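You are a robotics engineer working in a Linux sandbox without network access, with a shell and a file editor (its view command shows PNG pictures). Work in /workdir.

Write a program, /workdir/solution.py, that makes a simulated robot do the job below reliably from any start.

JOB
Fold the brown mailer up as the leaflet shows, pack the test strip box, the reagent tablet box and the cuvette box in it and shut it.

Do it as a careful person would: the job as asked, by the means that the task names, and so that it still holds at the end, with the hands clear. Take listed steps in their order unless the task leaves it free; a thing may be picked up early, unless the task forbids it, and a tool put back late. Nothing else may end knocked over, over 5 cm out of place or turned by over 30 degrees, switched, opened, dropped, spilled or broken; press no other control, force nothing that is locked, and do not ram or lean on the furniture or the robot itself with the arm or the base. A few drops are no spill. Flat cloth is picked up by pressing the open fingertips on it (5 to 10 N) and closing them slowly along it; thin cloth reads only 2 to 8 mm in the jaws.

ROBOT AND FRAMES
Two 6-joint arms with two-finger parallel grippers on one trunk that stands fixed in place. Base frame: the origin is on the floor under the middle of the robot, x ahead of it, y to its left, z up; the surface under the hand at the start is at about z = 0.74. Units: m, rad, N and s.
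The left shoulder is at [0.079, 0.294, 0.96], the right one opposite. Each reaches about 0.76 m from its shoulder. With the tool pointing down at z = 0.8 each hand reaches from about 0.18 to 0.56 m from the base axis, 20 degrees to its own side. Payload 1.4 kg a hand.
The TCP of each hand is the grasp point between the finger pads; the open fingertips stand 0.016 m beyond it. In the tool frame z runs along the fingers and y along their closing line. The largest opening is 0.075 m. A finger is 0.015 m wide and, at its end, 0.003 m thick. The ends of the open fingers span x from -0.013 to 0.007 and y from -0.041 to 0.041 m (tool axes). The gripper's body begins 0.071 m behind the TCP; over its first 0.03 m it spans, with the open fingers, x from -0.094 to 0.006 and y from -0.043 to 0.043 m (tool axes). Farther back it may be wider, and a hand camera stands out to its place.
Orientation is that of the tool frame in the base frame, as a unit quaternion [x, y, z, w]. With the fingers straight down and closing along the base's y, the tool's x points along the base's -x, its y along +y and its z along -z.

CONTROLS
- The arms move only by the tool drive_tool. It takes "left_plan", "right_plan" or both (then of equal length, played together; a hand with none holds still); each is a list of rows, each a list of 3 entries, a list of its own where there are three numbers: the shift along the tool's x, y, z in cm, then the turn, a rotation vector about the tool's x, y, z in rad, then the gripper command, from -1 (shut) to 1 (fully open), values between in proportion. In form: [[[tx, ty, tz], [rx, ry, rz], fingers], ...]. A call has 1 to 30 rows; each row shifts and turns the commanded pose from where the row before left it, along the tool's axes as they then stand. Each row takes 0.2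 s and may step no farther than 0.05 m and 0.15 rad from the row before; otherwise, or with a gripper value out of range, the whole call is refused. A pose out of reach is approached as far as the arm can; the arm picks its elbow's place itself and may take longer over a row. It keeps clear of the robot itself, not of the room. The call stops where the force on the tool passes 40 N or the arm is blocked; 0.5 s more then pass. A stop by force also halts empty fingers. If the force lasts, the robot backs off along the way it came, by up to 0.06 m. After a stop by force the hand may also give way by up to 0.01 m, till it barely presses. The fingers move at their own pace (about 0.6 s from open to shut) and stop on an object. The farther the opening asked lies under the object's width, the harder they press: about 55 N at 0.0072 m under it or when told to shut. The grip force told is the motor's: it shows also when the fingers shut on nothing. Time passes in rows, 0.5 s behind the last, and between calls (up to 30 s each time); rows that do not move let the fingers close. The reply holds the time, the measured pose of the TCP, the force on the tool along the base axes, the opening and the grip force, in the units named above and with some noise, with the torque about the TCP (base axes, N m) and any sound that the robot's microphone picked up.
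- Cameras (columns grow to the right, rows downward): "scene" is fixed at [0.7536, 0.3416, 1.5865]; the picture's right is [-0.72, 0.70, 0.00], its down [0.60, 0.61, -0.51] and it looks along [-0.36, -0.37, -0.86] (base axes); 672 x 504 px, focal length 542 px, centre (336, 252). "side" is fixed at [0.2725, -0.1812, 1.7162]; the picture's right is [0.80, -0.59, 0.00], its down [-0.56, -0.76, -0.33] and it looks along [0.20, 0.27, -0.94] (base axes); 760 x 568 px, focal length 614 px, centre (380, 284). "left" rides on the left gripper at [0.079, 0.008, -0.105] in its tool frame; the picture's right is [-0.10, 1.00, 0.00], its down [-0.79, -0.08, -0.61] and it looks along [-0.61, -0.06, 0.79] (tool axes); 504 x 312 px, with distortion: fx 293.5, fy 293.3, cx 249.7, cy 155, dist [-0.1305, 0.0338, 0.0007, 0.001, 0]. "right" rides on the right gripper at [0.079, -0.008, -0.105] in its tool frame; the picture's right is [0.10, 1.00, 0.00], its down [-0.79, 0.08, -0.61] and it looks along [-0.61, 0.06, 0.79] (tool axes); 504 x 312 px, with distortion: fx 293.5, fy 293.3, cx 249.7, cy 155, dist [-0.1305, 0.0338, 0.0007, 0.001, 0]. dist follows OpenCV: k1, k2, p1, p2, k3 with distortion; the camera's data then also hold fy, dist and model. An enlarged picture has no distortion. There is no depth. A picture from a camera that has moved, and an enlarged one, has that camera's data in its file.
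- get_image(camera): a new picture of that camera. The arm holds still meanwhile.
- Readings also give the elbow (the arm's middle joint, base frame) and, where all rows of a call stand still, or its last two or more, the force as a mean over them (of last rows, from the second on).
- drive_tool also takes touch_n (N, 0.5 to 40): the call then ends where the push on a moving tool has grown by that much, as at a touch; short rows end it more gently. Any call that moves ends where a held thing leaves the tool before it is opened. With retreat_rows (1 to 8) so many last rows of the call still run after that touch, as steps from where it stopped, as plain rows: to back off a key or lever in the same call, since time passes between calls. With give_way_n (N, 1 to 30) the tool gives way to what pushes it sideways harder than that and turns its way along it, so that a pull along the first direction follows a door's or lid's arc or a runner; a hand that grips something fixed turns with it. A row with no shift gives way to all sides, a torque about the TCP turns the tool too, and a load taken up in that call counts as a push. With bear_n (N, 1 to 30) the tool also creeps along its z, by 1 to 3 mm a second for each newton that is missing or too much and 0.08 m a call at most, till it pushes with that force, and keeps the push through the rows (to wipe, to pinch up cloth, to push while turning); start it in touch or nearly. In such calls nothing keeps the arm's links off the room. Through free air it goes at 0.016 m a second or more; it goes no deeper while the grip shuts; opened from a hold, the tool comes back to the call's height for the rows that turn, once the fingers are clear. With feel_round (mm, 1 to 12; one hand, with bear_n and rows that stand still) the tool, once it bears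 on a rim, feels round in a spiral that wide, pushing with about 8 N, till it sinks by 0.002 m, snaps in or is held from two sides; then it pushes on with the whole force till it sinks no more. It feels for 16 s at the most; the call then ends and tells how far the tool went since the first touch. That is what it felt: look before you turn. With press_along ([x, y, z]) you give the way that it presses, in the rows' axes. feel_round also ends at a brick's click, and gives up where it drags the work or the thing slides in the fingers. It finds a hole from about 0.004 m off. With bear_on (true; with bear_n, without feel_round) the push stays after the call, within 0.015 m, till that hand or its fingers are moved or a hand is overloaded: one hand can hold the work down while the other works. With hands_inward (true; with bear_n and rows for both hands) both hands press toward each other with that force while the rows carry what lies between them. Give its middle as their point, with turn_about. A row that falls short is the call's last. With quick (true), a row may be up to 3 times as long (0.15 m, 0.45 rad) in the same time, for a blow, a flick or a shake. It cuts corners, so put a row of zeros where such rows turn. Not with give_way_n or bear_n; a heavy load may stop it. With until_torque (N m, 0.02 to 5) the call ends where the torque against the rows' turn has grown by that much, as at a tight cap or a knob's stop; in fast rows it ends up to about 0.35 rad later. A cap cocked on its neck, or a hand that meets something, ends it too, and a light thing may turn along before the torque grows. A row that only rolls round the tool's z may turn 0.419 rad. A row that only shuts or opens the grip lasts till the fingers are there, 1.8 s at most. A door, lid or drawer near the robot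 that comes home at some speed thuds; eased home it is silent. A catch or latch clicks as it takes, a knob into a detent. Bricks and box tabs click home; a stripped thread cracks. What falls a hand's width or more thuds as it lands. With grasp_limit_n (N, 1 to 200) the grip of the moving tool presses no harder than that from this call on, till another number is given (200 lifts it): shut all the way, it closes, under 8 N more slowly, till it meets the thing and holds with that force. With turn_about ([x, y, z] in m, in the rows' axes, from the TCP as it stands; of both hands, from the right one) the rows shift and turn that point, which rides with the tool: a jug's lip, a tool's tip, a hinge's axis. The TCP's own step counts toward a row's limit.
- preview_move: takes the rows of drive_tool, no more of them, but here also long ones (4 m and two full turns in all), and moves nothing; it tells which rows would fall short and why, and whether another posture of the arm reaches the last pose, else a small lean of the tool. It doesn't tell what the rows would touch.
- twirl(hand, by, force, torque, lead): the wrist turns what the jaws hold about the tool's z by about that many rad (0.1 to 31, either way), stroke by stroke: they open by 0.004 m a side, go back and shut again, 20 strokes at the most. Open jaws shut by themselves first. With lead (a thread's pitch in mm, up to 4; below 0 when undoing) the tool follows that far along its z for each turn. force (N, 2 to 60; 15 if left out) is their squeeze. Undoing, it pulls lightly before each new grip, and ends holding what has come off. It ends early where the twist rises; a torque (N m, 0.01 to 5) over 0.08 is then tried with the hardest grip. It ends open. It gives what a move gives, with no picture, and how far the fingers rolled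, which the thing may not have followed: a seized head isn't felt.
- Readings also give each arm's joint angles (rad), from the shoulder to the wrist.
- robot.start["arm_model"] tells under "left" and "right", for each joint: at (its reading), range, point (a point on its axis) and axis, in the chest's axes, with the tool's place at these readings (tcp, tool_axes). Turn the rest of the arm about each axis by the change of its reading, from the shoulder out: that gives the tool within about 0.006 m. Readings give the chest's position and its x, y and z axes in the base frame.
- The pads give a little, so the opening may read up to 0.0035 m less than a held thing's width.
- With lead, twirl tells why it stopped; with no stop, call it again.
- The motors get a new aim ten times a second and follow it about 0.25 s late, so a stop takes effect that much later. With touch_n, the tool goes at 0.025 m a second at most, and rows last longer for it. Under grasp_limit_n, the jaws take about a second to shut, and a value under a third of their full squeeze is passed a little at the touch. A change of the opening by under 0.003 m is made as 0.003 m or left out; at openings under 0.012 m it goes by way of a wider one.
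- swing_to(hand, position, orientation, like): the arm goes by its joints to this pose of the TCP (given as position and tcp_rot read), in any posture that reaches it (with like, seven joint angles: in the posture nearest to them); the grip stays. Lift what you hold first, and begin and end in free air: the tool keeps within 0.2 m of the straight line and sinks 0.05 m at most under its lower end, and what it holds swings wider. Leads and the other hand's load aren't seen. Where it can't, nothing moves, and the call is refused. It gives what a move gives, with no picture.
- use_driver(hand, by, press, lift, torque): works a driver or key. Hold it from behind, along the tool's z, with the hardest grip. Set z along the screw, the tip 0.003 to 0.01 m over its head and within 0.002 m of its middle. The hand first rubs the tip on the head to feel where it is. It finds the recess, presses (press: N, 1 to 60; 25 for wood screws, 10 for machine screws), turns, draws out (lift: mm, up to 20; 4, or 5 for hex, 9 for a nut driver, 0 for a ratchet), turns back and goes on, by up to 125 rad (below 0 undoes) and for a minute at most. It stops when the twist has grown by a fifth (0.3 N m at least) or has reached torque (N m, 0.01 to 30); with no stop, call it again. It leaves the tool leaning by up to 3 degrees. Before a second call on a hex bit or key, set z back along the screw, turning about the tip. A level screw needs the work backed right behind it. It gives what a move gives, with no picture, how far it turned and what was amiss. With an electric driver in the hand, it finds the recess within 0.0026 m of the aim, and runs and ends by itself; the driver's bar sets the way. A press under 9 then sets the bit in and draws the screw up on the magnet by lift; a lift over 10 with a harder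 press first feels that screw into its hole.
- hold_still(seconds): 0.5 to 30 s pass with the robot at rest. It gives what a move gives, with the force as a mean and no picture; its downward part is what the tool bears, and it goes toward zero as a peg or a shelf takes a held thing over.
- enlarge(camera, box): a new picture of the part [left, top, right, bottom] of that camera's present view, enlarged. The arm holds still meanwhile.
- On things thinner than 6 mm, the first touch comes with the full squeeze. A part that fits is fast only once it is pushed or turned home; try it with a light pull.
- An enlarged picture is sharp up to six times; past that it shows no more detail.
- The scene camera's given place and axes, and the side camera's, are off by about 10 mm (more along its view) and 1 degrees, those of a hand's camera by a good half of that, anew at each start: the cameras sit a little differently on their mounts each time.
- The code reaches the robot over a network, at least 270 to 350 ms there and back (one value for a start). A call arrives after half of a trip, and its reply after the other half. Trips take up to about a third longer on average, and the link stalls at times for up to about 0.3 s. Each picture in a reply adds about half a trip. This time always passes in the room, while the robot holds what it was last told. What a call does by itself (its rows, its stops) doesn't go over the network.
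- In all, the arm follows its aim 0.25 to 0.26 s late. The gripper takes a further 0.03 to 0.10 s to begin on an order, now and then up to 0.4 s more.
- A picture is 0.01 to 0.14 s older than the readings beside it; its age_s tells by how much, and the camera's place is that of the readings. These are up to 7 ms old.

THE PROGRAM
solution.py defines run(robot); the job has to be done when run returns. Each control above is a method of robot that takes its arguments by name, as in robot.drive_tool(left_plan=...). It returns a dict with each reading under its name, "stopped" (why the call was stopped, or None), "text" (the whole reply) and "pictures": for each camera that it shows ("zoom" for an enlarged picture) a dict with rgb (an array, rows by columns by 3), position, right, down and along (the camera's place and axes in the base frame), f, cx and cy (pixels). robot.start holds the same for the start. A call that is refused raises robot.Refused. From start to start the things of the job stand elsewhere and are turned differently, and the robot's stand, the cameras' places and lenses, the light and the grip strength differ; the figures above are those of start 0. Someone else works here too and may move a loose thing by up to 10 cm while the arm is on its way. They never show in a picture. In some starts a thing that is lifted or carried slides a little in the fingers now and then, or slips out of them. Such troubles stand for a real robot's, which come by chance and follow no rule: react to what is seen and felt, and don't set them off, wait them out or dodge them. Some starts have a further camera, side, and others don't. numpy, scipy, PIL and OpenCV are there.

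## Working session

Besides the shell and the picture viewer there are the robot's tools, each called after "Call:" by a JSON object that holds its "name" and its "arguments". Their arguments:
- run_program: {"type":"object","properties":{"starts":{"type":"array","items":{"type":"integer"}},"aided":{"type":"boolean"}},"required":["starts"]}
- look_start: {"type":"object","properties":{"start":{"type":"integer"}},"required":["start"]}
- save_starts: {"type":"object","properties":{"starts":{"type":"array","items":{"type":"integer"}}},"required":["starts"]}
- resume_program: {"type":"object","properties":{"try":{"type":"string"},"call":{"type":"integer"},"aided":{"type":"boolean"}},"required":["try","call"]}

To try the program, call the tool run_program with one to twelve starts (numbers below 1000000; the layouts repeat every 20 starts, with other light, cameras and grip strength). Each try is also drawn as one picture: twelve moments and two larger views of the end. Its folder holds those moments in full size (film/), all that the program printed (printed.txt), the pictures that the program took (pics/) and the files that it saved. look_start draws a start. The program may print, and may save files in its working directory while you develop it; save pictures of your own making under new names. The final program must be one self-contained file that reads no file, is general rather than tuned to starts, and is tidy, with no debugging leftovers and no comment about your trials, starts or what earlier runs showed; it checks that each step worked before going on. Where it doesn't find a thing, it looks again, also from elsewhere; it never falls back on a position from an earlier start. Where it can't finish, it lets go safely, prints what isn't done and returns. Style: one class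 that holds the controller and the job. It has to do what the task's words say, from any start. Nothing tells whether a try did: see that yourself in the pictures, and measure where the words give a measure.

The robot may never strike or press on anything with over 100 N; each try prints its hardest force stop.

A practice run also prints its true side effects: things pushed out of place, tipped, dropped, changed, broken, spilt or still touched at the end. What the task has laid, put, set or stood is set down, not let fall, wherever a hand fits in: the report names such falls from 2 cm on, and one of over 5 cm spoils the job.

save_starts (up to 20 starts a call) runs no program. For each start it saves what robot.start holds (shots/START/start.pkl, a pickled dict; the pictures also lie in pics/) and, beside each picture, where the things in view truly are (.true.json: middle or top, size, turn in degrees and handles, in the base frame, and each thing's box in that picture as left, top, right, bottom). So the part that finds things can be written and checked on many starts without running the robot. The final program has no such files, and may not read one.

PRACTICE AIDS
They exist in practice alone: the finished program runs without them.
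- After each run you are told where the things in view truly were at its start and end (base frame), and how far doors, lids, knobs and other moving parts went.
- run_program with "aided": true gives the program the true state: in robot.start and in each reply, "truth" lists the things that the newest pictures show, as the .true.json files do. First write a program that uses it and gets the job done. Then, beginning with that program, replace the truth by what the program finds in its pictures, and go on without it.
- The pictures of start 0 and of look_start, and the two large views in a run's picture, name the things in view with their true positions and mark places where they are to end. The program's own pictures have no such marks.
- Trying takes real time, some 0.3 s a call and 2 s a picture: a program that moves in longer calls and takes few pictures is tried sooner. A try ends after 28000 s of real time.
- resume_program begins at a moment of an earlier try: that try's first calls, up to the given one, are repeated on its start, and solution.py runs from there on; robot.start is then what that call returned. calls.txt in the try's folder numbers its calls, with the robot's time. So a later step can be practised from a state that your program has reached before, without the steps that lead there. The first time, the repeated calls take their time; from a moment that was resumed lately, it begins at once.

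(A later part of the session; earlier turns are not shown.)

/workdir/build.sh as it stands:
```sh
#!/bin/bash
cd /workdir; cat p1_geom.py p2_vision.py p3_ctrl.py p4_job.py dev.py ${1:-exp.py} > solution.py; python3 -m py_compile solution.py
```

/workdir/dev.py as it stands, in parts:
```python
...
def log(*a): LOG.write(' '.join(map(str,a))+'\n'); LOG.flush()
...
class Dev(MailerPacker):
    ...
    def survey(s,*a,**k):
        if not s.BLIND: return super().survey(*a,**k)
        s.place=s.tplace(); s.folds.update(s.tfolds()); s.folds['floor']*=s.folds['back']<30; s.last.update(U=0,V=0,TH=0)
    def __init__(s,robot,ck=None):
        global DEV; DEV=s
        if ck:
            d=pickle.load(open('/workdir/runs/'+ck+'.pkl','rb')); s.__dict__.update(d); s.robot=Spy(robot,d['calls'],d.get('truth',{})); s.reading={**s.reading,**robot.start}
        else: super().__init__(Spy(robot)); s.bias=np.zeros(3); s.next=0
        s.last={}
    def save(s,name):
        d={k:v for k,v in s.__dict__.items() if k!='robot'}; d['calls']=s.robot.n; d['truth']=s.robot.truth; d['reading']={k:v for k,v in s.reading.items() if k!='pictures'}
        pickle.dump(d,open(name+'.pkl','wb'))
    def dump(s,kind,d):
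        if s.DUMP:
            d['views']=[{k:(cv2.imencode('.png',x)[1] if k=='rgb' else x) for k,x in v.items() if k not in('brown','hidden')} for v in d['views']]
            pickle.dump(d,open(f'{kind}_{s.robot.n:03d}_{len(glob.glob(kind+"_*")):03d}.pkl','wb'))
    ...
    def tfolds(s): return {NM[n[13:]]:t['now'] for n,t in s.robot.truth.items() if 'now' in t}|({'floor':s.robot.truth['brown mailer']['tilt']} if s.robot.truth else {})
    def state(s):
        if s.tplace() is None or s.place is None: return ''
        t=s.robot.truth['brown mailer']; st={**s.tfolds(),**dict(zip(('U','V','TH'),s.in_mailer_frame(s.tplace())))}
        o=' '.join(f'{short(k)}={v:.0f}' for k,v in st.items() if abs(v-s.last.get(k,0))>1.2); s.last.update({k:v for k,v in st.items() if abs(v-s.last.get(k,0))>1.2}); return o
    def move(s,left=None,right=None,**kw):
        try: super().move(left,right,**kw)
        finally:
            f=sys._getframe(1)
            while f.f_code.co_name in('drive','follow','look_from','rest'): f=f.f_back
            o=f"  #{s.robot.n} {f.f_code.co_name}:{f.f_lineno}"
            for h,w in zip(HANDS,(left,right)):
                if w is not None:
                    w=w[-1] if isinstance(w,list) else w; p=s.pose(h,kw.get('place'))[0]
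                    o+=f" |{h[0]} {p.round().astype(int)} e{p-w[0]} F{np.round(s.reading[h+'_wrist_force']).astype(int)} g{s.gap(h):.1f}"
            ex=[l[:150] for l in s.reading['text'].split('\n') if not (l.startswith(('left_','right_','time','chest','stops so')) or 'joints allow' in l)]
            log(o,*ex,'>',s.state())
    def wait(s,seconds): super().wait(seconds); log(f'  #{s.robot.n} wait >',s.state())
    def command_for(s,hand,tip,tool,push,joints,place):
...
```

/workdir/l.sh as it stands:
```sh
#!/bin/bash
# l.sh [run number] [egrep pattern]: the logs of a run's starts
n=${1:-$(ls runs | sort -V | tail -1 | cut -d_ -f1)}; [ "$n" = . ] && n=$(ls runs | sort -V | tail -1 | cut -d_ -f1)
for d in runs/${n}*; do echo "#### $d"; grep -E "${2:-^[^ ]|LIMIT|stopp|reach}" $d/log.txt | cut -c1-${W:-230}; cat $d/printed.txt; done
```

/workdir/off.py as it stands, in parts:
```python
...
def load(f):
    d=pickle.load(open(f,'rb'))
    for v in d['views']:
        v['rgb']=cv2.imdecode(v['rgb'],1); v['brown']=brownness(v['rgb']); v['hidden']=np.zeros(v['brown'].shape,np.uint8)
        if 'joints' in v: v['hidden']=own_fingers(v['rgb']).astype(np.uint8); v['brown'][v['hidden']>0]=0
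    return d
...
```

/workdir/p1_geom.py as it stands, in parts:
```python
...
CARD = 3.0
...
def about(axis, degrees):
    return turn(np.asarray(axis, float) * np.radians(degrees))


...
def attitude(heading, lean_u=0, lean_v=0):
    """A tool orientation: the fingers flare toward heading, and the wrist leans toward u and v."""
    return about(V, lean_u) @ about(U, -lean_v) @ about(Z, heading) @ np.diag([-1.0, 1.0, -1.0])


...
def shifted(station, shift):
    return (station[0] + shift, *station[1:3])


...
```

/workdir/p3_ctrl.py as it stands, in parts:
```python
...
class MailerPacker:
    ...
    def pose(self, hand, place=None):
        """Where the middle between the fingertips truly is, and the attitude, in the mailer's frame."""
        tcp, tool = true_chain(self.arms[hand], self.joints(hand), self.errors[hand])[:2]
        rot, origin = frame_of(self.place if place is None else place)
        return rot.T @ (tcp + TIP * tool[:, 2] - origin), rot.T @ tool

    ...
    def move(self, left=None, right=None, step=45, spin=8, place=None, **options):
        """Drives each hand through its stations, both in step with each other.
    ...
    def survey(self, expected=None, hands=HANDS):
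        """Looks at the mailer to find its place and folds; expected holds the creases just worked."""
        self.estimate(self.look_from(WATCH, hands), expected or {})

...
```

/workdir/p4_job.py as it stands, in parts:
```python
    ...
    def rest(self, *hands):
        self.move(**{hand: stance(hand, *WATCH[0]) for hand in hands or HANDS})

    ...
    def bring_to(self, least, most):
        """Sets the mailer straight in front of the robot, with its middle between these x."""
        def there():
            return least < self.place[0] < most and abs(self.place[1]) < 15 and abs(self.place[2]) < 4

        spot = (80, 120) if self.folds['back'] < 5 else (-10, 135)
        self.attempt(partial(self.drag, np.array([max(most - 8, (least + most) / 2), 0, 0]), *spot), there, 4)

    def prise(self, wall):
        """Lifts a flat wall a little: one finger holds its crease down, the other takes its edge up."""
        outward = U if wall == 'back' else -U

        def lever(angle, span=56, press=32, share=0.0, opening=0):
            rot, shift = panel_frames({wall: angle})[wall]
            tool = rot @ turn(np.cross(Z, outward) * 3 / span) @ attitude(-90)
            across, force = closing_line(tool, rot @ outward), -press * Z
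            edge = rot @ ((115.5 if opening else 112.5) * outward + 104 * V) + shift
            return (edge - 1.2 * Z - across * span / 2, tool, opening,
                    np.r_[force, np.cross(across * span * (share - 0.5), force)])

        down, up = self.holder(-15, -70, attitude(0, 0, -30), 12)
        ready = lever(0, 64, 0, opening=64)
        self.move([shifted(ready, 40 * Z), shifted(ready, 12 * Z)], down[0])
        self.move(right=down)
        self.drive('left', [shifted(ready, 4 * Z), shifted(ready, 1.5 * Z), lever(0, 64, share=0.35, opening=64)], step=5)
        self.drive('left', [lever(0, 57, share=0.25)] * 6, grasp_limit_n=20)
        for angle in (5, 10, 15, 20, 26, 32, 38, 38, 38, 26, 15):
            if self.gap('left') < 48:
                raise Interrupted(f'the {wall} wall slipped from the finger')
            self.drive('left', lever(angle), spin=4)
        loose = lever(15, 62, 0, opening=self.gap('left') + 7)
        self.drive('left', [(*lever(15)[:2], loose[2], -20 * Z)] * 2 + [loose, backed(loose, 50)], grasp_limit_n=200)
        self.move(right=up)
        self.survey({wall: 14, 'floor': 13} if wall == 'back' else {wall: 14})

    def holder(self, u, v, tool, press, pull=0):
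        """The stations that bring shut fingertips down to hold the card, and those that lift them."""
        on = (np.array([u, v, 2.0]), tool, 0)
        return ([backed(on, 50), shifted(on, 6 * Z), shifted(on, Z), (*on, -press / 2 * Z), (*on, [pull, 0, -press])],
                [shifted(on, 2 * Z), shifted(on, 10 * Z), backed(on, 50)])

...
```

```bash
cd /workdir; sed -n '/^== 9/,/^S #309/p' runs/061_start16/log.txt | cut -c1-210; echo; cut -c1-170 runs/048_start16/log.txt | head -40
```

```text
== 9 roll the left wall: call 268 t 511 real 825
  #269 front_wall_held:1090 |r [-54 -57  33] e[ 1.6  0.9 -0.2] F[-3 -2  2] g36.0 > 
  #270 front_wall_held:1091 |r [-54 -57  33] e[ 1.7  0.6 -0.5] F[0 0 0] g2.4 > U=2
  #271 front_wall_held:1094 |r [-55 -60  31] e[ 0.  -1.8 -3. ] F[-2  0 12] g2.4 > 
  #272 survey:760 |l [-31 160 170] e[-0.8  0.   0.2] F[-1 -1  0] g75.0 > 
  #274 survey:760 |l [ 10 169 170] e[-0.4 -0.5 -0.4] F[ 0  1 -1] g75.0 > 
  #276 survey:760 |l [-42 191 110] e[-1.8  0.7  0.3] F[2 0 0] g75.0 > 
S #277 [391.   -4.6   2.5] err [ 0.3 -0.4  0.4] rfe=88 front=87 rbe=82 back=68 lbe=78 lfe=83 lw=11
  #278 nudge_back_wall:1133 |l [90 81 40] e[-2.   0.9  2.2] F[5 6 2] g0.0 > back=66 lw=20 U=2 V=-2
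  #279 nudge_back_wall:1134 |l [62 80 43] e[1.6 0.  3.5] F[7 8 1] g0.0 > back=88 lw=14 lid=-13 U=-0
  #280 nudge_back_wall:1135 |l [ 78 168  59] e[-1.5 -1.6 -1.4] F[-3 -1  1] g0.0 > back=77
  #281 roll_side:1149 |l [ -9 250  12] e[-0.9 -0.5  0.6] F[-3 -1  2] g0.0 |r [-51 -62  48] e[ 1.7 -0.7 -0.7] F[ 0  0 -3] g2.4 > ro=4 floor=7 U=2
  #282 roll_side:1151 |l [-10 205  10] e[-2.1 -0.4  0.8] F[ 3  2 -4] g0.0 > 
  #283 roll_side:1152 |r [-53 -61  31] e[ 0.4 -3.2 -2.9] F[ 1  0 12] g2.4 > ro=1 li=5 front=90 lt=5 lo=9 floor=0
  #284 roll_side:1153 |l [-12 118  80] e[-3.6 -2.9  2.3] F[ 1  1 -2] g60.9 > li=6 lt=7 lo=84 lbe=88 lfe=89
  #285 roll_side:1155 |l [-14  84  73] e[-6.  -2.   0.4] F[-2  3  4] g60.9 > li=14 lt=30 lo=90 lbe=91
  #286 roll_side:1155 |l [-14  79  51] e[-6.   3.  -2.8] F[-2  2  3] g53.1 > li=37 lt=64 lbe=95
  #287 roll_side:1155 |l [-15  85  25] e[-7.2  6.8 -2.5] F[-1  1  2] g48.0 > li=83 lt=63 lo=88 lbe=90
  #288 roll_side:1155 |l [-15  85  18] e[-7.1  6.1 -1.8] F[ 1 -2  2] g45.0 > li=91 lt=61
  #289 roll_side:1156 |l [-13  83  21] e[-5.5 -3.2 -0.7] F[ 0 -1 -2] g32.4 > li=95 lt=59
  #290 roll_side:1158 |l [-13  89  23] e[-4.6 -4.  -0. ] F[ 2 -2 -3] g17.7 > li=112 lt=56
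  #291 roll_side:1158 |l [-12  93  23] e[-4.5 -0.4 -0.5] F[-2  1  0] g9.3 > li=122 lo=90
  #292 roll_side:1162 |l [-14  93  21] e[-5.6 -0.5 -0.9] F[ 0 -2  8] g9.0 > 
  #293 roll_side:1162 |l [-15  94  20] e[-7.1 -0.3 -0.1] F[ 1 -1 17] g8.4 > lt=58
  #294 roll_side:1162 |l [-16  95  17] e[-8.4  1.1 -0.3] F[-3  0 26] g8.4 > li=121
  #295 roll_side:1162 |l [-18  97  14] e[-10.3   3.2  -0.4] F[-5  0 28] g8.4 > lt=59
  #296 roll_side:1162 |l [-19  98  13] e[-10.6   3.5   1.6] F[-7  0 35] g8.4 > li=120
  #297 roll_side:1165 |l [-13  94  20] e[-4.6 -0.3  5.4] F[-8  5 18] g8.4 > 
  #298 roll_side:1166 |l [-11  91  17] e[-2.6 -3.   2.7] F[-2  0  3] g20.4 > li=115 lt=54 back=80
  #299 roll_side:1167 |l [-56  95  98] e[-1.4  0.1  0. ] F[ 1 -2 -2] g20.4 > li=71 lt=33 lo=52 lbe=79 lfe=87
  #300 front_wall_held:1099 |r [ -58 -104   98] e[ 1.2  1.  -0.6] F[ 0  1 -2] g30.3 > front=87 lfe=84
  #301 survey:760 |l [-30 160 171] e[0.2 0.3 0.7] F[-2  0 -1] g74.7 |r [ -28 -158  170] e[1.7 1.8 0.4] F[-2 -1  0] g74.7 > 
  #304 survey:760 |l [  9 170 169] e[-0.8 -0.2 -1.1] F[ 0  1 -2] g74.7 |r [  10 -169  170] e[ 0.1  1.2 -0.3] F[2 2 1] g74.7 > 
  #307 survey:760 |l [-42 190 111] e[-1.7  0.2  1.1] F[-2  1  0] g74.7 |r [ -39 -190  111] e[1.4 0.2 0.7] F[3 1 1] g74.7 > 
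S #309 [393.6  -6.1   2.3] err [ 1.9 -1.  -0.8] rfe=88 li=71(56) front=87 rbe=82 lt=33(82) back=80 lo=51 lbe=79(90) lfe=84(90) lw=12 lid=-13(-0)

low #125 | l [-13.1  83.9  21.4] e[-5.1 -2.1 -0.6] F[-3.  0.  0.] g32.4 
      M[ 1. -1.] 0deg back=83.4 front=90.3 lbe=89.4 lfe=89.5 li=67.1 lo=89.6 lt=85.5 lw=8.3 rfe=-32.0 ro=0.8 rt=1.0
pinch18 #126 | l [-11.4  89.4  24.2] e[-3.4 -3.6  1.2] F[-3.  3.  2.] g18.3 
      M[ 1. -1.] 0deg back=83.7 front=90.0 lbe=89.5 lfe=89.5 li=86.0 lo=90.0 lt=80.6 lw=8.3 rfe=-32.0 ro=0.8 rt=1.0
pinch22 #127 | l [-11.1  93.8  24.2] e[-3.1  0.8  1.2] F[-4.  3.  2.] g9.0 
      M[ 1. -1.] 0deg back=83.7 front=89.9 lbe=89.6 lfe=89.6 li=110.7 lo=90.1 lt=69.3 lw=8.3 rfe=-32.0 ro=0.8 rt=1.0
slide22 #128 | l [-11.7  94.7  23.2] e[-3.7  0.7  1.2] F[-0. -1. 12.] g9.0 
      M[ 1. -1.] 0deg back=83.7 front=89.9 lbe=89.5 lfe=89.5 li=110.5 lo=90.0 lt=69.6 lw=8.3 rfe=-32.0 ro=0.8 rt=1.0
slide20 #129 | l [-13.1  94.5  21.4] e[-5.1  0.5  1.4] F[-2.  0. 19.] g9.0 
      M[ 1. -1.] 0deg back=83.7 front=89.9 lbe=89.5 lfe=89.5 li=106.1 lo=89.9 lt=74.1 lw=8.3 rfe=-32.0 ro=0.8 rt=1.0
slide17 #130 | l [-13.8  95.6  18.2] e[-5.8  1.6  1.2] F[-2.  2. 24.] g9.3 heard: click, click 
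      M[ 1. -1.] 0deg back=85.9 front=89.9 lbe=89.5 lfe=89.6 li=100.2 lo=90.0 lt=80.2 lw=8.3 rfe=-32.0 ro=0.8 rt=1.0
slide14 #131 | l [-14.9  96.5  13.9] e[-6.9  2.5 -0.1] F[-2.  1. 24.] g9.3 
      M[ 1. -1.] 0deg back=87.3 front=89.9 lbe=89.7 lfe=89.7 li=100.1 lo=90.2 lt=80.3 lw=8.3 rfe=-32.0 ro=0.8 rt=1.0
slide11 #132 | l [-15.1  96.9  11.2] e[-7.1  2.9  0.2] F[-2.  1. 23.] g9.3 
slide8 #133 | l [-14.6  96.8   8.5] e[-6.6  2.8  0.5] F[-1.  1. 23.] g9.0 
easy #134 | l [-9.5 94.2 12.7] e[-1.5  0.2  2.2] F[ 0.  0. -1.] g9.0 
      M[ 1. -1.] 0deg back=87.4 front=89.9 lbe=89.6 lfe=89.6 li=100.1 lo=90.1 lt=80.3 lw=8.3 rfe=-32.0 ro=0.8 rt=1.0
open #135 | l [-9.7 93.8 15.1] e[-1.7 -0.2  1.1] F[ 1. -1. -2.] g19.8 
      M[ 1. -1.] 0deg back=87.7 front=89.9 lbe=89.5 lfe=89.5 li=99.5 lo=89.6 lt=79.7 lw=8.3 rfe=-32.0 ro=0.8 rt=1.0
up #136 | l [-43.7  92.8  74.8] e[-1.9 -2.2  1.2] F[ 3. -3. -1.] g22.8 
      M[ 1. -1.] 0deg front=89.9 lbe=89.5 lfe=89.5 li=99.5 lo=89.6 lt=79.7 lw=8.3 rbe=-12.8 rfe=-32.0 ro=0.8 rt=1.0
over #137 | l [-7.1 93.8 71.1] e[-2.1 -0.7  3.1] F[-2.  1.  1.] g0.0 
      M[ 1. -1.] 0deg front=89.9 lbe=89.5 lfe=89.5 li=99.5 lo=89.6 lt=79.7 lw=8.3 rfe=-32.0 ro=0.8 rt=1.0
press6 #138 | l [-11.   96.1  65.2] e[-6.   1.6 -0.8] F[-0. -0.  3.] g0.0 
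      M[ 1. -1.] 0deg front=89.9 lbe=89.5 lfe=89.5 li=99.5 lo=89.6 lt=79.7 lw=8.3 rbe=-12.8 rfe=-32.0 ro=0.8 rt=1.0
press12 #139 | l [-11.8  96.5  64.4] e[-6.8  2.  -1.6] F[ 0. -0.  8.] g0.0 
press18 #140 | l [-12.7  96.7  63.2] e[-7.7  2.2 -2.8] F[-1.  1. 13.] g0.0 
press24 #141 | l [-14.1  97.5  62.3] e[-9.1  3.  -3.7] F[ 1. -1. 18.] g0.0 
press30 #142 | l [-16.8  98.8  60.1] e[-11.8   4.3  -5.9] F[ 1. -0. 23.] g0.0 
      M[ 1. -1.] 0deg front=89.9 lbe=89.5 lfe=89.5 li=99.5 lo=89.7 lt=79.7 lw=8.3 rbe=-12.8 rfe=-32.0 ro=0.8 rt=1.0
off #143 | l [-26.4  94.  111.5] e[-1.4 -0.5  1.5] F[-0. -0. -1.] g0.0 
      M[ 1. -1.] 0deg front=89.9 lbe=89.5 lfe=89.5 li=99.5 lo=89.6 lt=79.8 lw=8.3 rbe=-12.8 rfe=-32.0 ro=0.8 rt=1.0
== checkpoint sideL call 143 t 291.4 real 87
```

```bash
cd /workdir; sed -n '/^== 6/,/^== 9/p' runs/061_start16/log.txt | grep -v survey: | cut -c1-170; sed -n '/^== 5/,/^S #182/p' runs/061_start19/log.txt | grep overfold | cut -c1-170
```

```text
== 6 fold the back wall: call 173 t 296 real 419
  #174 overfold_back:1057 |l [ 60 121 250] e[ 0.2  1.1 -0.1] F[ 3 -1  1] g0.0 |r [ -19 -190  101] e[ 0.9 -0.4  1.2] F[-3  0  1] g0.0 > 
  #175 overfold_back:1058 |l [213  -8 181] e[ 0.2 -0.6  1. ] F[-8  4  0] g0.0 |r [   1 -176   47] e[ 1.  -0.8  1.4] F[1 0 1] g0.0 > 
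  #176 overfold_back:1059 |l [233 -38 152] e[-0.3 -1.6  1. ] F[-5  2  0] g0.0 |r [   1 -156   -1] e[ 1.4 -6.  -3.3] F[ 1  1 17] g0.0 > 
  #177 overfold_back:1060 |l [ 83 -38 212] e[ 5.5 -2.6  5.6] F[3 0 3] g0.0 > back=82 lid=5
  #178 overfold_back:1061 |l [-12 -20  64] e[-11.4   0.3   1.4] F[-1  0  4] g0.0 > rbe=-2 back=136 lid=6
  #179 overfold_back:1063 |l [-17 -20  46] e[-16.8   0.5   5.2] F[ 0  0 17] g0.0 > front=85 rbe=-12 back=143 lw=6 lid=14
  #180 wait > front=77 rbe=-27 back=148 lid=9
  #181 overfold_back:1065 |l [ 88  -6 238] e[ 1.2 -0.3  0.7] F[ 3 -2  0] g0.0 > rbe=-11 back=86 lw=9 lid=3 U=-2
  #182 overfold_back:1067 |l [ 40 172 261] e[0.5 1.5 0.7] F[-2 -1 -1] g0.0 |r [   1 -176   45] e[ 1.1 -0.7 -0.2] F[-1  0 -2] g0.0 > 
S #191 [388.5  -0.8   0.3] err [ 0.8 -0.6  0.2] rfe=-13 front=76 rbe=-11 back=86 lbe=-11 lfe=-13 lw=9(13) lid=3
== 7 fold the left ears in: call 191 t 338 real 475
  #192 front_wall_held:1090 |r [-61 -58  33] e[1.  0.3 0.9] F[ 0 -1  2] g35.7 > 
  #193 front_wall_held:1091 |r [-60 -58  33] e[1.1 0.2 0.9] F[-1 -1  0] g2.4 > U=2
  #194 front_wall_held:1094 |r [-55 -60  32] e[ 0.3 -2.3 -1.3] F[-1 -1 14] g2.4 > front=87 back=85
S #200 [389.8  -2.7   0.6] err [ 0.2 -1.5  0.5] rfe=-13 front=87 rbe=-11 back=85 lbe=-11 lfe=-13 lw=9 lid=3
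  #201 fold_ear:1112 |l [ 90 125  31] e[-1.6 -2.1 -1.3] F[-3  1  3] g0.0 > 
  #202 fold_ear:1113 |l [58 85 44] e[29.7 16.4  6.2] F[ 3 17  4] g0.0 > lt=2 back=105 lbe=11 lw=26 U=3 V=-11 TH=-4
  #203 wait > 
  #204 fold_ear:1115 |l [-10 168 104] e[ 0.9 -0.1  0.7] F[ 4  1 -3] g0.0 > front=89 lbe=1 lw=12 U=-6 V=-4 TH=2
  #205 fold_ear:1112 |l [-91 125  36] e[-0.4 -0.4  2.3] F[-2  0  3] g0.0 > back=86
  #206 fold_ear:1113 |l [-33  68  37] e[-6.2 -0.9  0.2] F[ 3  0 -1] g0.0 > lfe=142 U=-3 TH=0
  #207 wait > 
  #208 fold_ear:1115 |l [-24 165 113] e[-1.4  1.  -1.9] F[ 0 -1 -2] g0.0 > lfe=84
  #209 front_wall_held:1099 |r [ -58 -106   97] e[ 1.4 -0.9 -0.8] F[ 2  1 -2] g30.3 > front=87
S #218 [388.6  -6.3  -0.1] err [ 0.9 -1.1 -0.2] rfe=-13 front=87 rbe=-11 back=86 lfe=84 lw=12 lid=3(0)
  #219 front_wall_held:1090 |r [-54 -58  34] e[ 1.9 -0.2  0.3] F[-2 -1  2] g35.7 > 
  #220 front_wall_held:1091 |r [-53 -58  34] e[ 2.6 -0.2  1. ] F[-1  0  3] g2.4 > back=84 U=3
  #221 front_wall_held:1094 |r [-54 -60  32] e[ 0.7 -2.  -1.4] F[-2 -2 15] g2.4 > 
S #227 [390.8  -6.6   0.7] err [ 0.1 -1.5 -0.4] rfe=-13 front=87 rbe=-11 back=84 lfe=84 lw=12
  #228 fold_ear:1112 |l [ 82 132  33] e[-1.6 -1.2  0.3] F[-3  0  2] g0.0 > 
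  #229 fold_ear:1113 |l [32 67 43] e[ 3.5 -1.8  4.9] F[-2  1  2] g0.0 > back=72 lbe=134
  #230 wait > 
  #231 fold_ear:1115 |l [-11 168 103] e[-0.1  0.1 -0.6] F[-2 -1 -1] g0.0 > lbe=78
  #232 front_wall_held:1099 |r [ -57 -104   98] e[ 1.8  1.  -0.4] F[4 2 0] g30.3 > 
S #241 [390.   -5.9   0.8] err [ 0.4 -0.7 -0.3] rfe=-13 front=87 rbe=-11 back=72 lbe=78(81) lfe=84 lw=12
== 8 fold the right ears in: call 241 t 449 real 696
  #242 front_wall_held:1090 |l [-60  58  35] e[-4.3  0.3  1.4] F[-1  0  2] g36.0 > 
  #243 front_wall_held:1091 |l [-59  59  34] e[-3.4  0.8  0.8] F[-2  0  1] g2.4 > U=-3
  #244 front_wall_held:1094 |l [-59  60  32] e[-4.   2.4 -1.6] F[ 0 -1 14] g2.4 > 
S #250 [388.6  -5.4   0.8] err [ 1.  -0.2 -0.3] rfe=-13 front=88 rbe=-11 back=72 lbe=78 lfe=83 lw=11
  #251 fold_ear:1112 |r [  99 -127   25] e[1.6 0.1 2. ] F[-3 -1  2] g0.0 > 
  #252 fold_ear:1113 |r [ 43 -68  46] e[5.4 1.5 3.6] F[-4 -2  3] g0.0 > rbe=140 back=68
  #253 wait > 
  #254 fold_ear:1115 |r [  -1 -167  109] e[1.3 0.4 0.6] F[ 5  0 -2] g0.0 > rbe=82
  #255 fold_ear:1112 |r [ -87 -126   35] e[4.  0.2 0.8] F[ 0 -1  2] g0.0 > 
  #256 fold_ear:1113 |r [-30 -67  38] e[-3.2  1.6  1.1] F[-2 -2  0] g0.0 > rfe=150 U=2
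  #257 wait > 
  #258 fold_ear:1115 |r [ -21 -162  115] e[ 1.1  1.2 -0.1] F[-2  0 -1] g0.0 > rfe=88
  #259 front_wall_held:1099 |l [-61 106  98] e[-2.4  1.1 -0.3] F[ 1  0 -3] g30.6 > 
S #268 [389.4  -4.4   2.1] err [ 0.8 -0.2 -0. ] rfe=88(84) front=87 rbe=82(85) back=68 lbe=78 lfe=83 lw=11
== 9 roll the left wall: call 268 t 511 real 825
  #167 overfold_front:1037 |l [36  1 46] e[0.4 2.2 1.2] F[-6  3  0] g0.0 |r [-122  -19   55] e[ 0.2  2.9 -0.7] F[2 1 0] g0.0 > 
  #168 overfold_front:1038 |l [ 24 -19  -1] e[-6.1  7.2 -3.3] F[ 1  0 23] g0.0 |r [-121  -20    7] e[0.4 2.1 0.8] F[0 0 0] g0.0 > 
  #169 overfold_front:1039 |r [-113  -18    8] e[0.3 3.5 1.9] F[-5 -1  2] g0.0 > front=13
  #170 overfold_front:1040 |r [-13 -33  26] e[ 2.5 -7.4 -2.1] F[-1  0  2] g0.0 > front=53
  #172 overfold_front:1043 |r [-92 -45 102] e[ 1.9  1.8 -0.2] F[ 2  2 -1] g0.0 > 
  #173 overfold_front:1045 |l [36  0 45] e[0.4 1.4 0.3] F[ 5 -4 -1] g0.0 > 
```

```bash
cd /workdir; sed -n '/^== 4/,/^== 5/p' runs/061_start15/log.txt | grep -E 'prise|let_go' | cut -c1-150 | awk 'NR<=13 || NR>26'; sed -n '/^== 1/,/^== 2/p' runs/061_start2/log.txt | grep -E '^B|^X|pick_up|slide' | cut -c1-170
```

```text
== 4 prise the front wall up: call 131 t 219 real 315
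  #143 prise:988 |l [-85 104  16] e[-1.2 -0.4  4.1] F[0 0 2] g64.0 |r [-15 -94  49] e[0.1 0.7 3.8] F[ 0  0 -1] g0.0 > back=47
  #144 prise:989 |r [-15 -73   0] e[-0.2 -2.5 -2. ] F[2 0 8] g0.0 > 
  #145 prise:990 |l [-92 103  -3] e[-8.5 -1.2 -3.3] F[-2  0 23] g63.8 > 
  #146 prise:991 |l [-90 102  -3] e[-6.1 -1.9 -3.6] F[ 1  1 23] g53.2 > 
  #147 prise:995 |l [-89 103  -1] e[-4.5 -0.9 -3.9] F[ 1 -3 20] g53.0 > front=4
  #148 prise:995 |l [-88 103   1] e[-4.1 -1.3 -4.1] F[-1  0 22] g53.0 > front=9
  #149 prise:995 |l [-87 103   4] e[-3.7 -1.  -4.2] F[-3  0 23] g53.0 > front=14
  #150 prise:995 |l [-86 103   7] e[-3.2 -1.3 -4.2] F[-2  0 25] g52.7 > front=18 lfe=-2
  #151 prise:995 |l [-84 103   9] e[-2.3 -1.3 -4.4] F[-3  0 23] g52.7 > front=24
  #152 prise:995 |l [-76 104   7] e[ 3.6  0.5 -9.2] F[ 2 -1  0] g20.8 stopped in row 1 (left hand): the held thing left the tool; the commanded pose i
X let_go Interrupted('stopped in row 1 (left hand): the held thing left the tool; the commanded pose is now the measured one')
  #153 let_go:649 |l [316 105  85] e[ 3.7 -1.3 -2.3] F[-2  1 -1] g34.7 |r [ 327 -114   77] e[-1.6 -1.4 -3.8] F[ 0  0 -1] g14.0 > 
  #188 prise:990 |l [-88 103  -3] e[-4.1 -1.4 -3.5] F[-1  0 22] g63.7 > 
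  #189 prise:991 |l [-87 103  -3] e[-3.1 -1.4 -3.4] F[ 2 -2 20] g55.9 > 
  #190 prise:995 |l [-87 102  -1] e[-2.6 -1.8 -4.1] F[ 0 -1 18] g55.9 > front=10
  #191 prise:995 |l [-86 102   1] e[-2.1 -1.9 -4.6] F[-2  0 21] g56.0 > front=15
  #192 prise:995 |l [-85 102   4] e[-1.4 -2.  -3.8] F[-2 -1 21] g55.9 > front=20
  #193 prise:995 |l [-84 102   6] e[-1.1 -2.  -4.5] F[-3 -2 26] g55.9 > front=25 lfe=-2
  #194 prise:995 |l [-82 102   9] e[-0.6 -1.8 -4.8] F[-3 -2 23] g55.9 > front=30
  #195 prise:995 |l [-80 102  11] e[ 0.  -1.9 -5.2] F[-3  0 26] g55.9 > front=36
  #196 prise:995 |l [-78 102  14] e[ 0.4 -1.8 -5.5] F[-2 -2 25] g55.9 > front=42
  #197 prise:995 |l [-78 102  13] e[ 0.5 -1.8 -5.6] F[-2 -1 26] g55.9 > 
  #198 prise:995 |l [-78 102  13] e[ 0.5 -1.8 -5.6] F[-3 -2 26] g55.9 > 
  #199 prise:995 |l [-82 102   9] e[-0.2 -2.1 -4.3] F[ 2 -2 24] g55.9 > front=31
  #200 prise:995 |l [-87 103   4] e[-3.1 -0.8 -4.6] F[ 1 -2 26] g56.0 > front=20
  #201 prise:997 |l [-77 105  57] e[-3.6  1.1 -0.3] F[ 0  0 -1] g63.0 > 
  #202 prise:998 |r [-13 -95  47] e[ 2.  -0.4  1.8] F[ 1  0 -3] g0.0 > 
B search {'tsb': (4, [array([549.2, 279.6,  -1. ])]), 'rtb': (3, [array([670.4, 318.8, -62. ])]), 'cb': (2, [array([ 356. , -331.6,   25.5])])}
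B #44 tsb 0.94 [542.7 276.    0. ] err [ 3.7 -2.7 -0.6]
  #45 pick_up:851 |l [539 275   7] e[ 1.1 -1.2  0.8] F[ 2 -1  1] g65.9 > 
  #46 pick_up:853 |l [539 275   6] e[ 0.8 -1.3 -0.2] F[0 0 0] g41.0 > 
B #50 tsb 0.93 [380.1 432.2   0.5] err [ 7.1  0.4 -0.1]
B #52 rtb 0.83 [666.3 322.2 -62.5] err [-3.6 -0.5  0.9]
  #53 slide_nearer:879 |l [667 322  20] e[ 0.8 -0.3  2.4] F[ 6  1 -1] g0.0 > 
  #54 slide_nearer:880 |l [567 325  60] e[ 0.8 -0.8 -1.9] F[ 0  1 -1] g0.0 > 
B #56 rtb 0.87 [574.5 324.6 -63. ] err [0.5 0.8 0.4]
  #57 pick_up:851 |l [577 324   7] e[ 2.2 -0.4  0.6] F[-3  0  0] g63.7 > 
  #58 pick_up:853 |l [576 324   5] e[ 1.4 -0.7 -1.3] F[0 0 0] g39.4 > 
B #62 rtb 0.97 [492.  428.5   0. ] err [ 5.  -0.2 -0.6]
B #64 cb 0.42 [ 774.9 -254.6   62. ] err [411.9  80.6  35.4] 0.58 [770.6  74.3 -87. ] err [407.6 409.6  66.4] 0.92 [ 360.7 -331.9   26.5] err [-2.2  3.3 -0.1]
  #65 pick_up:851 |r [ 360 -334   14] e[-0.3 -2.4  7.6] F[ 0  3 18] g67.8 > 
  #66 pick_up:853 |r [ 365 -345   13] e[  4.  -13.3   7.1] F[ 3  0 15] g33.0 > 
X let_go Interrupted('the cuvette box was missed')
B #71 cb 0.44 [ 780.5 -254.1   64. ] err [397.5  95.2  33.4] 0.62 [774.7  77.1 -93.5] err [391.8 426.4  55.9]
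B search {'tsb': (1, [array([378.4, 427.7,  -3.5])]), 'rtb': (2, [array([491.3, 425.8,   0.5])]), 'cb': (2, [array([ 376.7, -346.5,   30. ])])}
B #87 cb 0.67 [ 790.3 -261.2  -87.5] err [407.3  88.   61.9] 0.41 [772.5  74.1  92. ] err [389.5 423.4  61.4] 0.96 [ 380.8 -345.5   31. ] err [-2.2  3.7  0.4]
  #88 pick_up:851 |r [ 382 -345    7] e[0.8 0.6 0.7] F[0 0 2] g67.8 > 
  #89 pick_up:853 |r [ 381 -345    6] e[-0.   0.4  0.2] F[0 0 0] g43.2 > 
B #93 cb 0.92 [ 379.6 -428.2    0.5] err [-2.4  2.1 -0.1]
```

```bash
cd /workdir; sed -i 's/share=0.25)\] \* 6, grasp_limit_n=20)/share=0.25)] * 6, grasp_limit_n=17)/' p4_job.py; cat > exp.py <<'EOF'
def run(robot):
    Dev.TRUTH=True; Dev.BLIND=True; Dev.DUMP=False
    s=Dev(robot,'061_start19/ck5'); s.robot.n=166; s.place=np.array([388.9,0,.4]); s.survey(); self=s
    def stick(angle, push=0, off=0):
        tool = attitude(np.interp(angle, [90, 140], [90, 125]), -18, -25)
        tip = [-54, -26, CARD / 2] + about(V, angle) @ [-np.interp(angle, [90, 115], [60, 50]), 0, -CARD / 2]
        return (tip + np.interp(angle, [90, 115], [10, 0]) * tool[:, 2] - (4 + off) * U, tool, 0, push * about(V, max(angle, 45)) @ Z)
    down, up = self.holder(30, -26, attitude(-90, 8, 30), 26, -3)
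    start = self.folds['front']; log(start,self.place)
    self.move(down[0], shifted(stick(start, off=8), 50 * Z))
    self.move(down, stick(start, off=8))
    self.move(right=[stick(start, 3)] * 3, step=8)
    for a in (20,30,45,60,75,83,90,97,105,112,120,130,140):
        self.move(right=stick(a,7.5),step=8)
        p=self.pose('right')[0]; f=self.tfolds()['front']; d=about(V,f).T@(p-[-54,0,1.5]); log('P',a,f,'r',-d[0],'n',d[2])
EOF
./build.sh
```

```text
(no output)
```

Call:
{"name": "resume_program", "arguments": {"try": "061_start19", "call": 166, "aided": true}}

```text
start 19: the program ran to its end; ended at 293 s after 16 calls; force stops 0; side effects: kit box back is still touched; picture: runs/062_start19/film.png
truly, at the start (base frame, m): brown mailer middle [0.284, -0.007, 0.741], turned -101.0 degrees; test strip box middle [0.465, 0.225, 0.748], turned 109.0 degrees; brown mailer inside top [0.288, -0.008, 0.743], turned -101.0 degrees; reagent tablet box middle [0.216, 0.263, 0.749], turned -5.0 degrees; cuvette box middle [0.356, -0.413, 0.748], turned -119.0 degrees; brown mailer right outer wall middle [0.259, -0.134, 0.741], turned to -0.0 degrees (shut 90.0, open 0.0); brown mailer right wall top middle [0.252, -0.167, 0.741], turned to 0.0 degrees (shut 90.0, open 0.0); brown mailer right front ear middle [0.18, -0.108, 0.741], turned to -0.0 degrees (shut 90.0, open 0.0); brown mailer right back ear middle [0.343, -0.14, 0.741], turned to 0.0 degrees (shut 90.0, open 0.0); brown mailer front wall middle [0.202, 0.009, 0.741], turned to 0.0 degrees (shut 90.0, open 0.0); brown mailer right inner wall middle [0.246, -0.2, 0.741], turned to 0.0 degrees (shut 90.0, open 0.0); brown mailer back wall middle [0.367, -0.024, 0.741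], turned to -0.0 degrees (shut 90.0, open 0.0); brown mailer left wall top middle [0.316, 0.152, 0.741], turned to 0.0 degrees (shut 90.0, open 0.0); brown mailer left inner wall middle [0.323, 0.185, 0.741], turned to 0.0 degrees (shut 90.0, open 0.0); brown mailer left outer wall middle [0.31, 0.119, 0.741], turned to -0.0 degrees (shut 90.0, open 0.0); brown mailer left front ear middle [0.226, 0.125, 0.741], turned to -0.0 degrees (shut 90.0, open 0.0)
truly, at the end (base frame, m): brown mailer middle [0.392, 0.001, 0.749], turned -90.0 degrees; test strip box middle [0.379, 0.433, 0.748], turned 91.0 degrees; brown mailer inside top [0.396, 0.001, 0.75], turned -90.0 degrees; reagent tablet box middle [0.488, 0.433, 0.749], turned -90.0 degrees; cuvette box middle [0.356, -0.413, 0.748], turned -119.0 degrees; brown mailer back wall middle [0.476, 0.001, 0.741], turned to 8.0 degrees (shut 90.0, open 0.0); brown mailer lid middle [0.558, 0.001, 0.751], turned to 10.4 degrees (shut 90.0, open 0.0); brown mailer right outer wall middle [0.392, -0.128, 0.75], turned to 1.2 degrees (shut 90.0, open 0.0); brown mailer right back ear middle [0.475, -0.117, 0.742], turned to 0.2 degrees (shut 90.0, open 0.0); brown mailer front wall middle [0.31, 0.001, 0.767], turned to 12.4 degrees (shut 90.0, open 0.0); brown mailer left back ear middle [0.474, 0.12, 0.742], turned to 1.2 degrees (shut 90.0, open 0.0); brown mailer right lid wing middle [0.559, -0.108, 0.751], turned to 0.0 degrees (shut 90.0, open 0.0); brown mailer right wall top middle [0.392, -0.162, 0.75], turned to 0.7 degrees (shut 90.0, open 0.0); brown mailer right front ear middle [0.311, -0.118, 0.767], turned to 0.2 degrees (shut 90.0, open 0.0); brown mailer left lid wing middle [0.558, 0.111, 0.754],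 turned to 7.2 degrees (shut 90.0, open 0.0); brown mailer left outer wall middle [0.392, 0.13, 0.75], turned to 1.2 degrees (shut 90.0, open 0.0)
truly, parts that move: brown mailer right outer wall turns from 90 (shut) to 0 (open) degrees: -0 at the start, -0.1 to 1.2 on the way, 1.2 at the end; brown mailer right wall top turns from 90 (shut) to 0 (open) degrees: 0 at the start, 0 to 0.8 on the way, 0.7 at the end; brown mailer right front ear turns from 90 (shut) to 0 (open) degrees: -0 at the start, -0 to 0.2 on the way, 0.2 at the end; brown mailer right back ear turns from 90 (shut) to 0 (open) degrees: 0 at the start, -0.1 to 0.2 on the way, 0.2 at the end; brown mailer front wall turns from 90 (shut) to 0 (open) degrees: 0 at the start, 0 to 36.8 on the way, 12.4 at the end; brown mailer right inner wall turns from 90 (shut) to 0 (open) degrees: 0 at the start, 0 to 0 on the way, -0 at the end; brown mailer back wall turns from 90 (shut) to 0 (open) degrees: -0 at the start, -0 to 99 on the way, 8 at the end; brown mailer left wall top turns from 90 (shut) to 0 (open) degrees: 0 at the start, 0 to 0.7 on the way, 0.7 at the end
```

```bash
cd /workdir; W=150 ./l.sh . .; cat geo.py | sed -n 30,110p | cut -c1-260
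```

```text
#### runs/062_start19
14.1 [389.1  -0.4   0.4]
  #167 run:1417 |l [78  1 47] e[42.3  2.5  1.8] F[-2  0  0] g0.0 |r [-78 -25  57] e[44.1 -3.   1.1] F[-1 -1  2] g0.0 > front=14 back=46 lw=7
  #168 run:1418 |l [ 72 -17  -1] e[42.4  9.3 -3.3] F[ 4  0 21] g0.0 |r [-77 -24   8] e[44.8 -2.6  2.1] F[0 0 3] g0.0 > front=12 back=0 lid=10
  #169 run:1419 |r [-60 -20  13] e[53.3  2.   6.6] F[-1  1  1] g0.0 > back=4 floor=4
  #170 run:1421 |r [-45 -14  26] e[67.1  7.9 13.8] F[ 0  2 -1] g0.0 > back=7 floor=7
P 20 12.4 r -3.5691049090885616 n 25.66467758284151
  #171 run:1421 |r [-39 -13  36] e[68.8  8.6 14.2] F[-1  0 -1] g0.0 > 
P 30 12.4 r -7.140241993372186 n 36.71762819931106
  #172 run:1421 |r [-30 -14  50] e[68.9  7.5 15.3] F[ 0  1 -1] g0.0 > 
P 45 12.4 r -13.306022575359297 n 52.149201928928434
  #173 run:1421 |r [-15 -14  61] e[71.4  7.6 16.8] F[-2 -1  0] g0.0 > 
P 60 12.4 r -25.257063101182094 n 66.39707625159139
  #174 run:1421 |r [ -1 -17  67] e[71.6  5.1 16.1] F[-1 -1  1] g0.0 > 
P 75 12.4 r -38.184812283357815 n 74.97512967313192
  #175 run:1421 |r [  7 -18  69] e[70.7  4.2 16.4] F[-2 -1  0] g0.0 > 
P 83 12.4 r -44.88089174070645 n 78.65410382677037
  #176 run:1421 |r [ 13 -19  67] e[69.9  3.  14.6] F[-2 -1  0] g0.0 > 
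P 90 12.4 r -51.493174074761214 n 78.84468562934049
  #177 run:1421 |r [ 18 -21  66] e[68.5  1.7 13.8] F[-3  0  0] g0.0 > 
P 97 12.4 r -56.42439107439335 n 78.52964861184198
  #178 run:1421 |r [ 21 -24  62] e[65.3  0.7 11.6] F[-2 -1  1] g0.0 > 
P 105 12.4 r -60.17669433346669 n 75.35656205772092
  #179 run:1421 |r [ 24 -26  59] e[63.6 -1.  10.2] F[ 3  3 -2] g0.0 > 
P 112 12.4 r -63.663488491998386 n 72.54108372867167
  #180 run:1421 |r [ 26 -28  53] e[59.8 -2.4  7.7] F[-1 -1  2] g0.0 > 
P 120 12.4 r -66.5483016241109 n 67.5910302902745
  #181 run:1421 |r [ 29 -30  46] e[55.7 -4.1  5.6] F[-3 -1  1] g0.0 > 
P 130 12.4 r -71.14064631506325 n 61.55031191796301
  #182 run:1421 |r [ 30 -32  37] e[50.5 -6.   1.9] F[0 0 1] g0.0 > 
P 140 12.4 r -74.34808693641993 n 52.34039520883624
def hull(P,d=3.):
    P=np.array(P,float); out=[]
    for s in ConvexHull(P).simplices:
        a,b,c=P[s]; n=int(max(np.linalg.norm(b-a),np.linalg.norm(c-a),np.linalg.norm(c-b))/d)+1
        i,j=np.meshgrid(range(n+1),range(n+1)); m=i+j<=n
        out.append(a+np.outer(i[m]/n,b-a)+np.outer(j[m]/n,c-a))
    o=np.concatenate(out); _,k=np.unique(np.round(o/(d*.7)),axis=0,return_index=True); return np.r_[o[k],P]
def box(x,y,z,d=5.): return hull([(a,b,c) for a in x for b in y for c in z],d)
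SL=[(16,-6,3),(-9,-31,5.5),(-27,-53,12),(-42,-94,19),(-55,-94,22)]
FING=np.concatenate([hull([(x,y,z) for z,x0,t in SL[i:i+2] for x in (6,x0) for y in (0,t)],2.5) for i in range(4)]+[box((-94,6),(0,22),(-55,-71))])
def cyl(c,r,z): return hull([(c+r*np.cos(a),r*np.sin(a),k) for a in np.arange(0,6.28,.5) for k in z],6.)
BODY=np.concatenate([box((-94,6),(-43,43),(-71,-88)),box((-94,-70),(-14,14),(-88,-108)),cyl(-44,29,(-88,-150)),box((-15,80),(-8,8),(-112,-126)),box((68,100),(-20,20),(-100,-133))])
def ball(c,r,n=300):
    v=np.random.RandomState(0).randn(n,3); return c+r*v/np.linalg.norm(v,axis=1)[:,None]
def hand(tip,R,w):
    "cloud in M frame; tip = middle between the fingertips"
    L=np.r_[FING+[0,w/2,0],FING*[1,-1,1]-[0,w/2,0],BODY]
    return (L-[0,0,16])@R.T+tip
def tube(a,b,r):
    d=(b-a)/np.linalg.norm(b-a); e=np.cross(d,[.3,.5,.8]); e/=np.linalg.norm(e); f=np.cross(d,e); t=np.arange(0,6.28,.26)[:,None]; ring=np.cos(t)*e+np.sin(t)*f
    return np.concatenate([a+(b-a)*k+r*ring for k in np.linspace(0,1,int(np.linalg.norm(b-a)/8)+2)]+[p+q*r*ring for p in (a,b) for q in (.3,.65)])
def armcloud(h,tip,R,xc,yc=0,th=0):
    M=rz(th); o=np.array([xc,yc,.74]); q,e,mar,pts=ik(h,o+M@(np.array(tip)-16*R[:,2])/1000,M@R); ax=fk(h,q)[3]@M
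    P=(pts-o)@M*1000; j=np.array(tip)+R@[-44,0,-183]; a5=ax[4]*np.sign(ax[4]@(P[4]-j))
    c=[ball(j,36),tube(j+35*a5,j+97*a5,31),tube(P[3]-30*ax[3],P[3]+30*ax[3],30),ball(P[3],38)]
    c+=[ball(P[3]+(P[2]-P[3])*t,36,150) for t in (.15,.3,.45,.6,.8,1)]
    return np.concatenate(c),q,e,mar
# panels: name:(parent, pivot, axis, outline)
def mir(P): return [(u,-v) for u,v in P]
def sym(P): return P+mir(P)[::-1]
PAN={'base':(None,None,None,sym([(-54,98),(54,98)])),
'F':('base',(-54,0),(0,1),sym([(-54,95),(-114.5,95)])),'B':('base',(54,0),(0,-1),sym([(54,95),(115,95)])),
'lid':('B',(115,0),(0,-1),sym([(115,87),(220,87)])),'flap':('lid',(220,0),(0,-1),sym([(220,82),(252,82),(263,79),(271,71),(274,60)]))}
for s,k in (('l',1),('r',-1)):
    f=(lambda P:P) if k>0 else mir
    PAN[s+'fe']=('F',(0,95*k),(k,0),f([(-57,95),(-57,140),(-61,144),(-98,144),(-113,120),(-113,95)]))
    PAN[s+'be']=('B',(0,95*k),(k,0),f([(57,95),(57,140),(61,144),(98,144),(113,120),(113,95)]))
    PAN[s+'o']=('base',(0,98.3*k),(k,0),f([(-55,98.3),(-55,159.4),(55,159.4),(55,98.3)]))
    PAN[s+'t']=(s+'o',(0,159.4*k),(k,0),f([(-51.5,159.4),(-51.5,166),(51.5,166),(51.5,159.4)]))
    PAN[s+'i']=(s+'t',(0,166*k),(k,0),f([(-51.5,166),(-48,224.5),(48,224.5),(51.5,166)]))
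    PAN[s+'w']=('lid',(0,87*k),(k,0),f([(117,87),(120,102),(128,114),(142,127),(162,138.5),(195,138.5),(212,87)]))
def frames(A):
    F={}
    def g(n):
        if n not in F:
            par,pv,ax,_=PAN[n]
            if par is None: F[n]=(np.eye(3),np.zeros(3))
            else:
                R,t=g(par); Q=Rot.from_rotvec(np.radians(A.get(n,0))*np.array([*ax,0.])).as_matrix(); p=np.array([*pv,1.5])
                F[n]=(R@Q,t+R@(p-Q@p))
        return F[n]
    for n in PAN: g(n)
    return F
PC={n:hull([(u,v,z) for u,v in PAN[n][3] for z in (0,3)],3.) for n in PAN}
PE={n:ConvexHull([(u,v,z) for u,v in PAN[n][3] for z in (0,3)]).equations for n in PAN}
def check(tag,A,xc=.36,left=None,right=None,lim=12,draw=None):
    F=frames(A); o=f'{tag:10s}'; cl={}
    for h,t in (('left',left),('right',right)):
        if t is None: continue
        H=hand(np.array(t[0],float),t[1],t[2]); a,q,e,mar=armcloud(h,t[0],t[1],xc); C=np.r_[H,a]; cl[h]=C
        o+=f' | {h[0]}'+(' UNREACH %.0f'%(e*1000) if e>1e-3 else '')+''.join(f' J{i+1}m={m:.0f}' for i,m in enumerate(mar) if m<12)+(f' elbow{np.degrees(q[2]):.0f}' if q[2]<.6 else '')
        near=np.linalg.norm(C-t[0],axis=1)>t[2]/2+25
        if C[near,2].min()<lim: o+=f' table={C[near,2].min():.0f}'
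        b=C[(C[:,2]>60)&(C[:,2]<170)]
        if len(b) and b[:,0].min()+xc*1000<165: o+=f' benchx={b[:,0].min()+xc*1000:.0f}'
        for n in PAN:
            R,tt=F[n]; L=(C-tt)@R; d=(L@PE[n][:,:3].T+PE[n][:,3]).max(1); k=d.argmin()
            if d[k]<lim:
                dd=cKDTree(PC[n]).query(L[d<lim])[0].min() if d[k]>1 else d[k]
                if dd<lim: o+=f' {n}={dd:.0f}'+('' if k<2*len(FING) else 'B' if k<len(H) else 'A')
    if len(cl)==2: o+=f' | hh={cKDTree(cl["left"]).query(cl["right"],distance_upper_bound=60)[0].min():.0f}'
    print(o)
    if draw is not None:
        pts=[(PC[n]@F[n][0].T+F[n][1],np.array([200,160,100])*(.7+.3*(i%3)/2)) for i,n in enumerate(PAN)]+[(c,np.array([90,90,230]) if h=='left' else np.array([90,200,90])) for h,c in cl.items()]
        P=np.concatenate([p for p,_ in pts]); K=np.concatenate([np.tile(c,(len(p),1)) for p,c in pts]); ims=[]
        for V,cy in ((np.array([[0,-1,0],[0,0,-1],[1,0,0]]),280),(np.array([[1,0,0],[0,0,-1],[0,1,0]]),280),(np.array([[0,-1,0],[-1,0,0],[0,0,-1]]),170)):
            Q=P@V.T; i=np.argsort(-Q[:,2]); im=np.full((300,440,3),255,np.uint8); sh=np.clip(1-Q[i,2]/500,.5,1.2)[:,None]
            for dx in (0,1,2):
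                for dy in (0,1,2):
                    x=(Q[i,0]+220+dx).astype(int); y=(Q[i,1]+cy+dy).astype(int); m=(x>=0)&(x<440)&(y>=0)&(y<300); im[y[m],x[m]]=np.clip(K[i][m]*sh[m],0,255)
            ims.append(im)
```

```bash
cd /workdir; python3 - <<'EOF'
s=open('dev.py').read()
s=s.replace("""            d=pickle.load(open('/workdir/runs/'+ck+'.pkl','rb')); s.__dict__""","""            if isinstance(ck,tuple):
                fh=open(f'/workdir/runs/{ck[0]}/states.pkl','rb'); d=None
                try:
                    while 1:
                        e=pickle.load(fh)
                        if e['calls']==ck[1]: d=e
                except EOFError: pass
            else: d=pickle.load(open('/workdir/runs/'+ck+'.pkl','rb'))
            s.__dict__""")
s=s.replace("""        pickle.dump(d,open(name+'.pkl','wb'))""","""        pickle.dump(d,open(name+'.pkl','ab' if name=='states' else 'wb'))""")
s=s.replace("""            log(o,*ex,'>',s.state())""","""            log(o,*ex,'>',s.state()); s.save('states')""")
s=s.replace("""log(f'  #{s.robot.n} wait >',s.state())""","""log(f'  #{s.robot.n} wait >',s.state()); s.save('states')""")
s=s.replace("""        s.last.update(U=0,V=0,TH=0)
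    def go""","""        s.last.update(U=0,V=0,TH=0); s.save('states')
    def go""")
open('dev.py','w').write(s)
s=open('exp.py').read()
s=s.replace("s.robot.n=166; s.place=np.array([388.9,0,.4]); s.survey(); self=s","s.bring_to(386,402); s.rest(); self=s")
open('exp.py','w').write(s)
EOF
./build.sh
```

```text
(no output)
```

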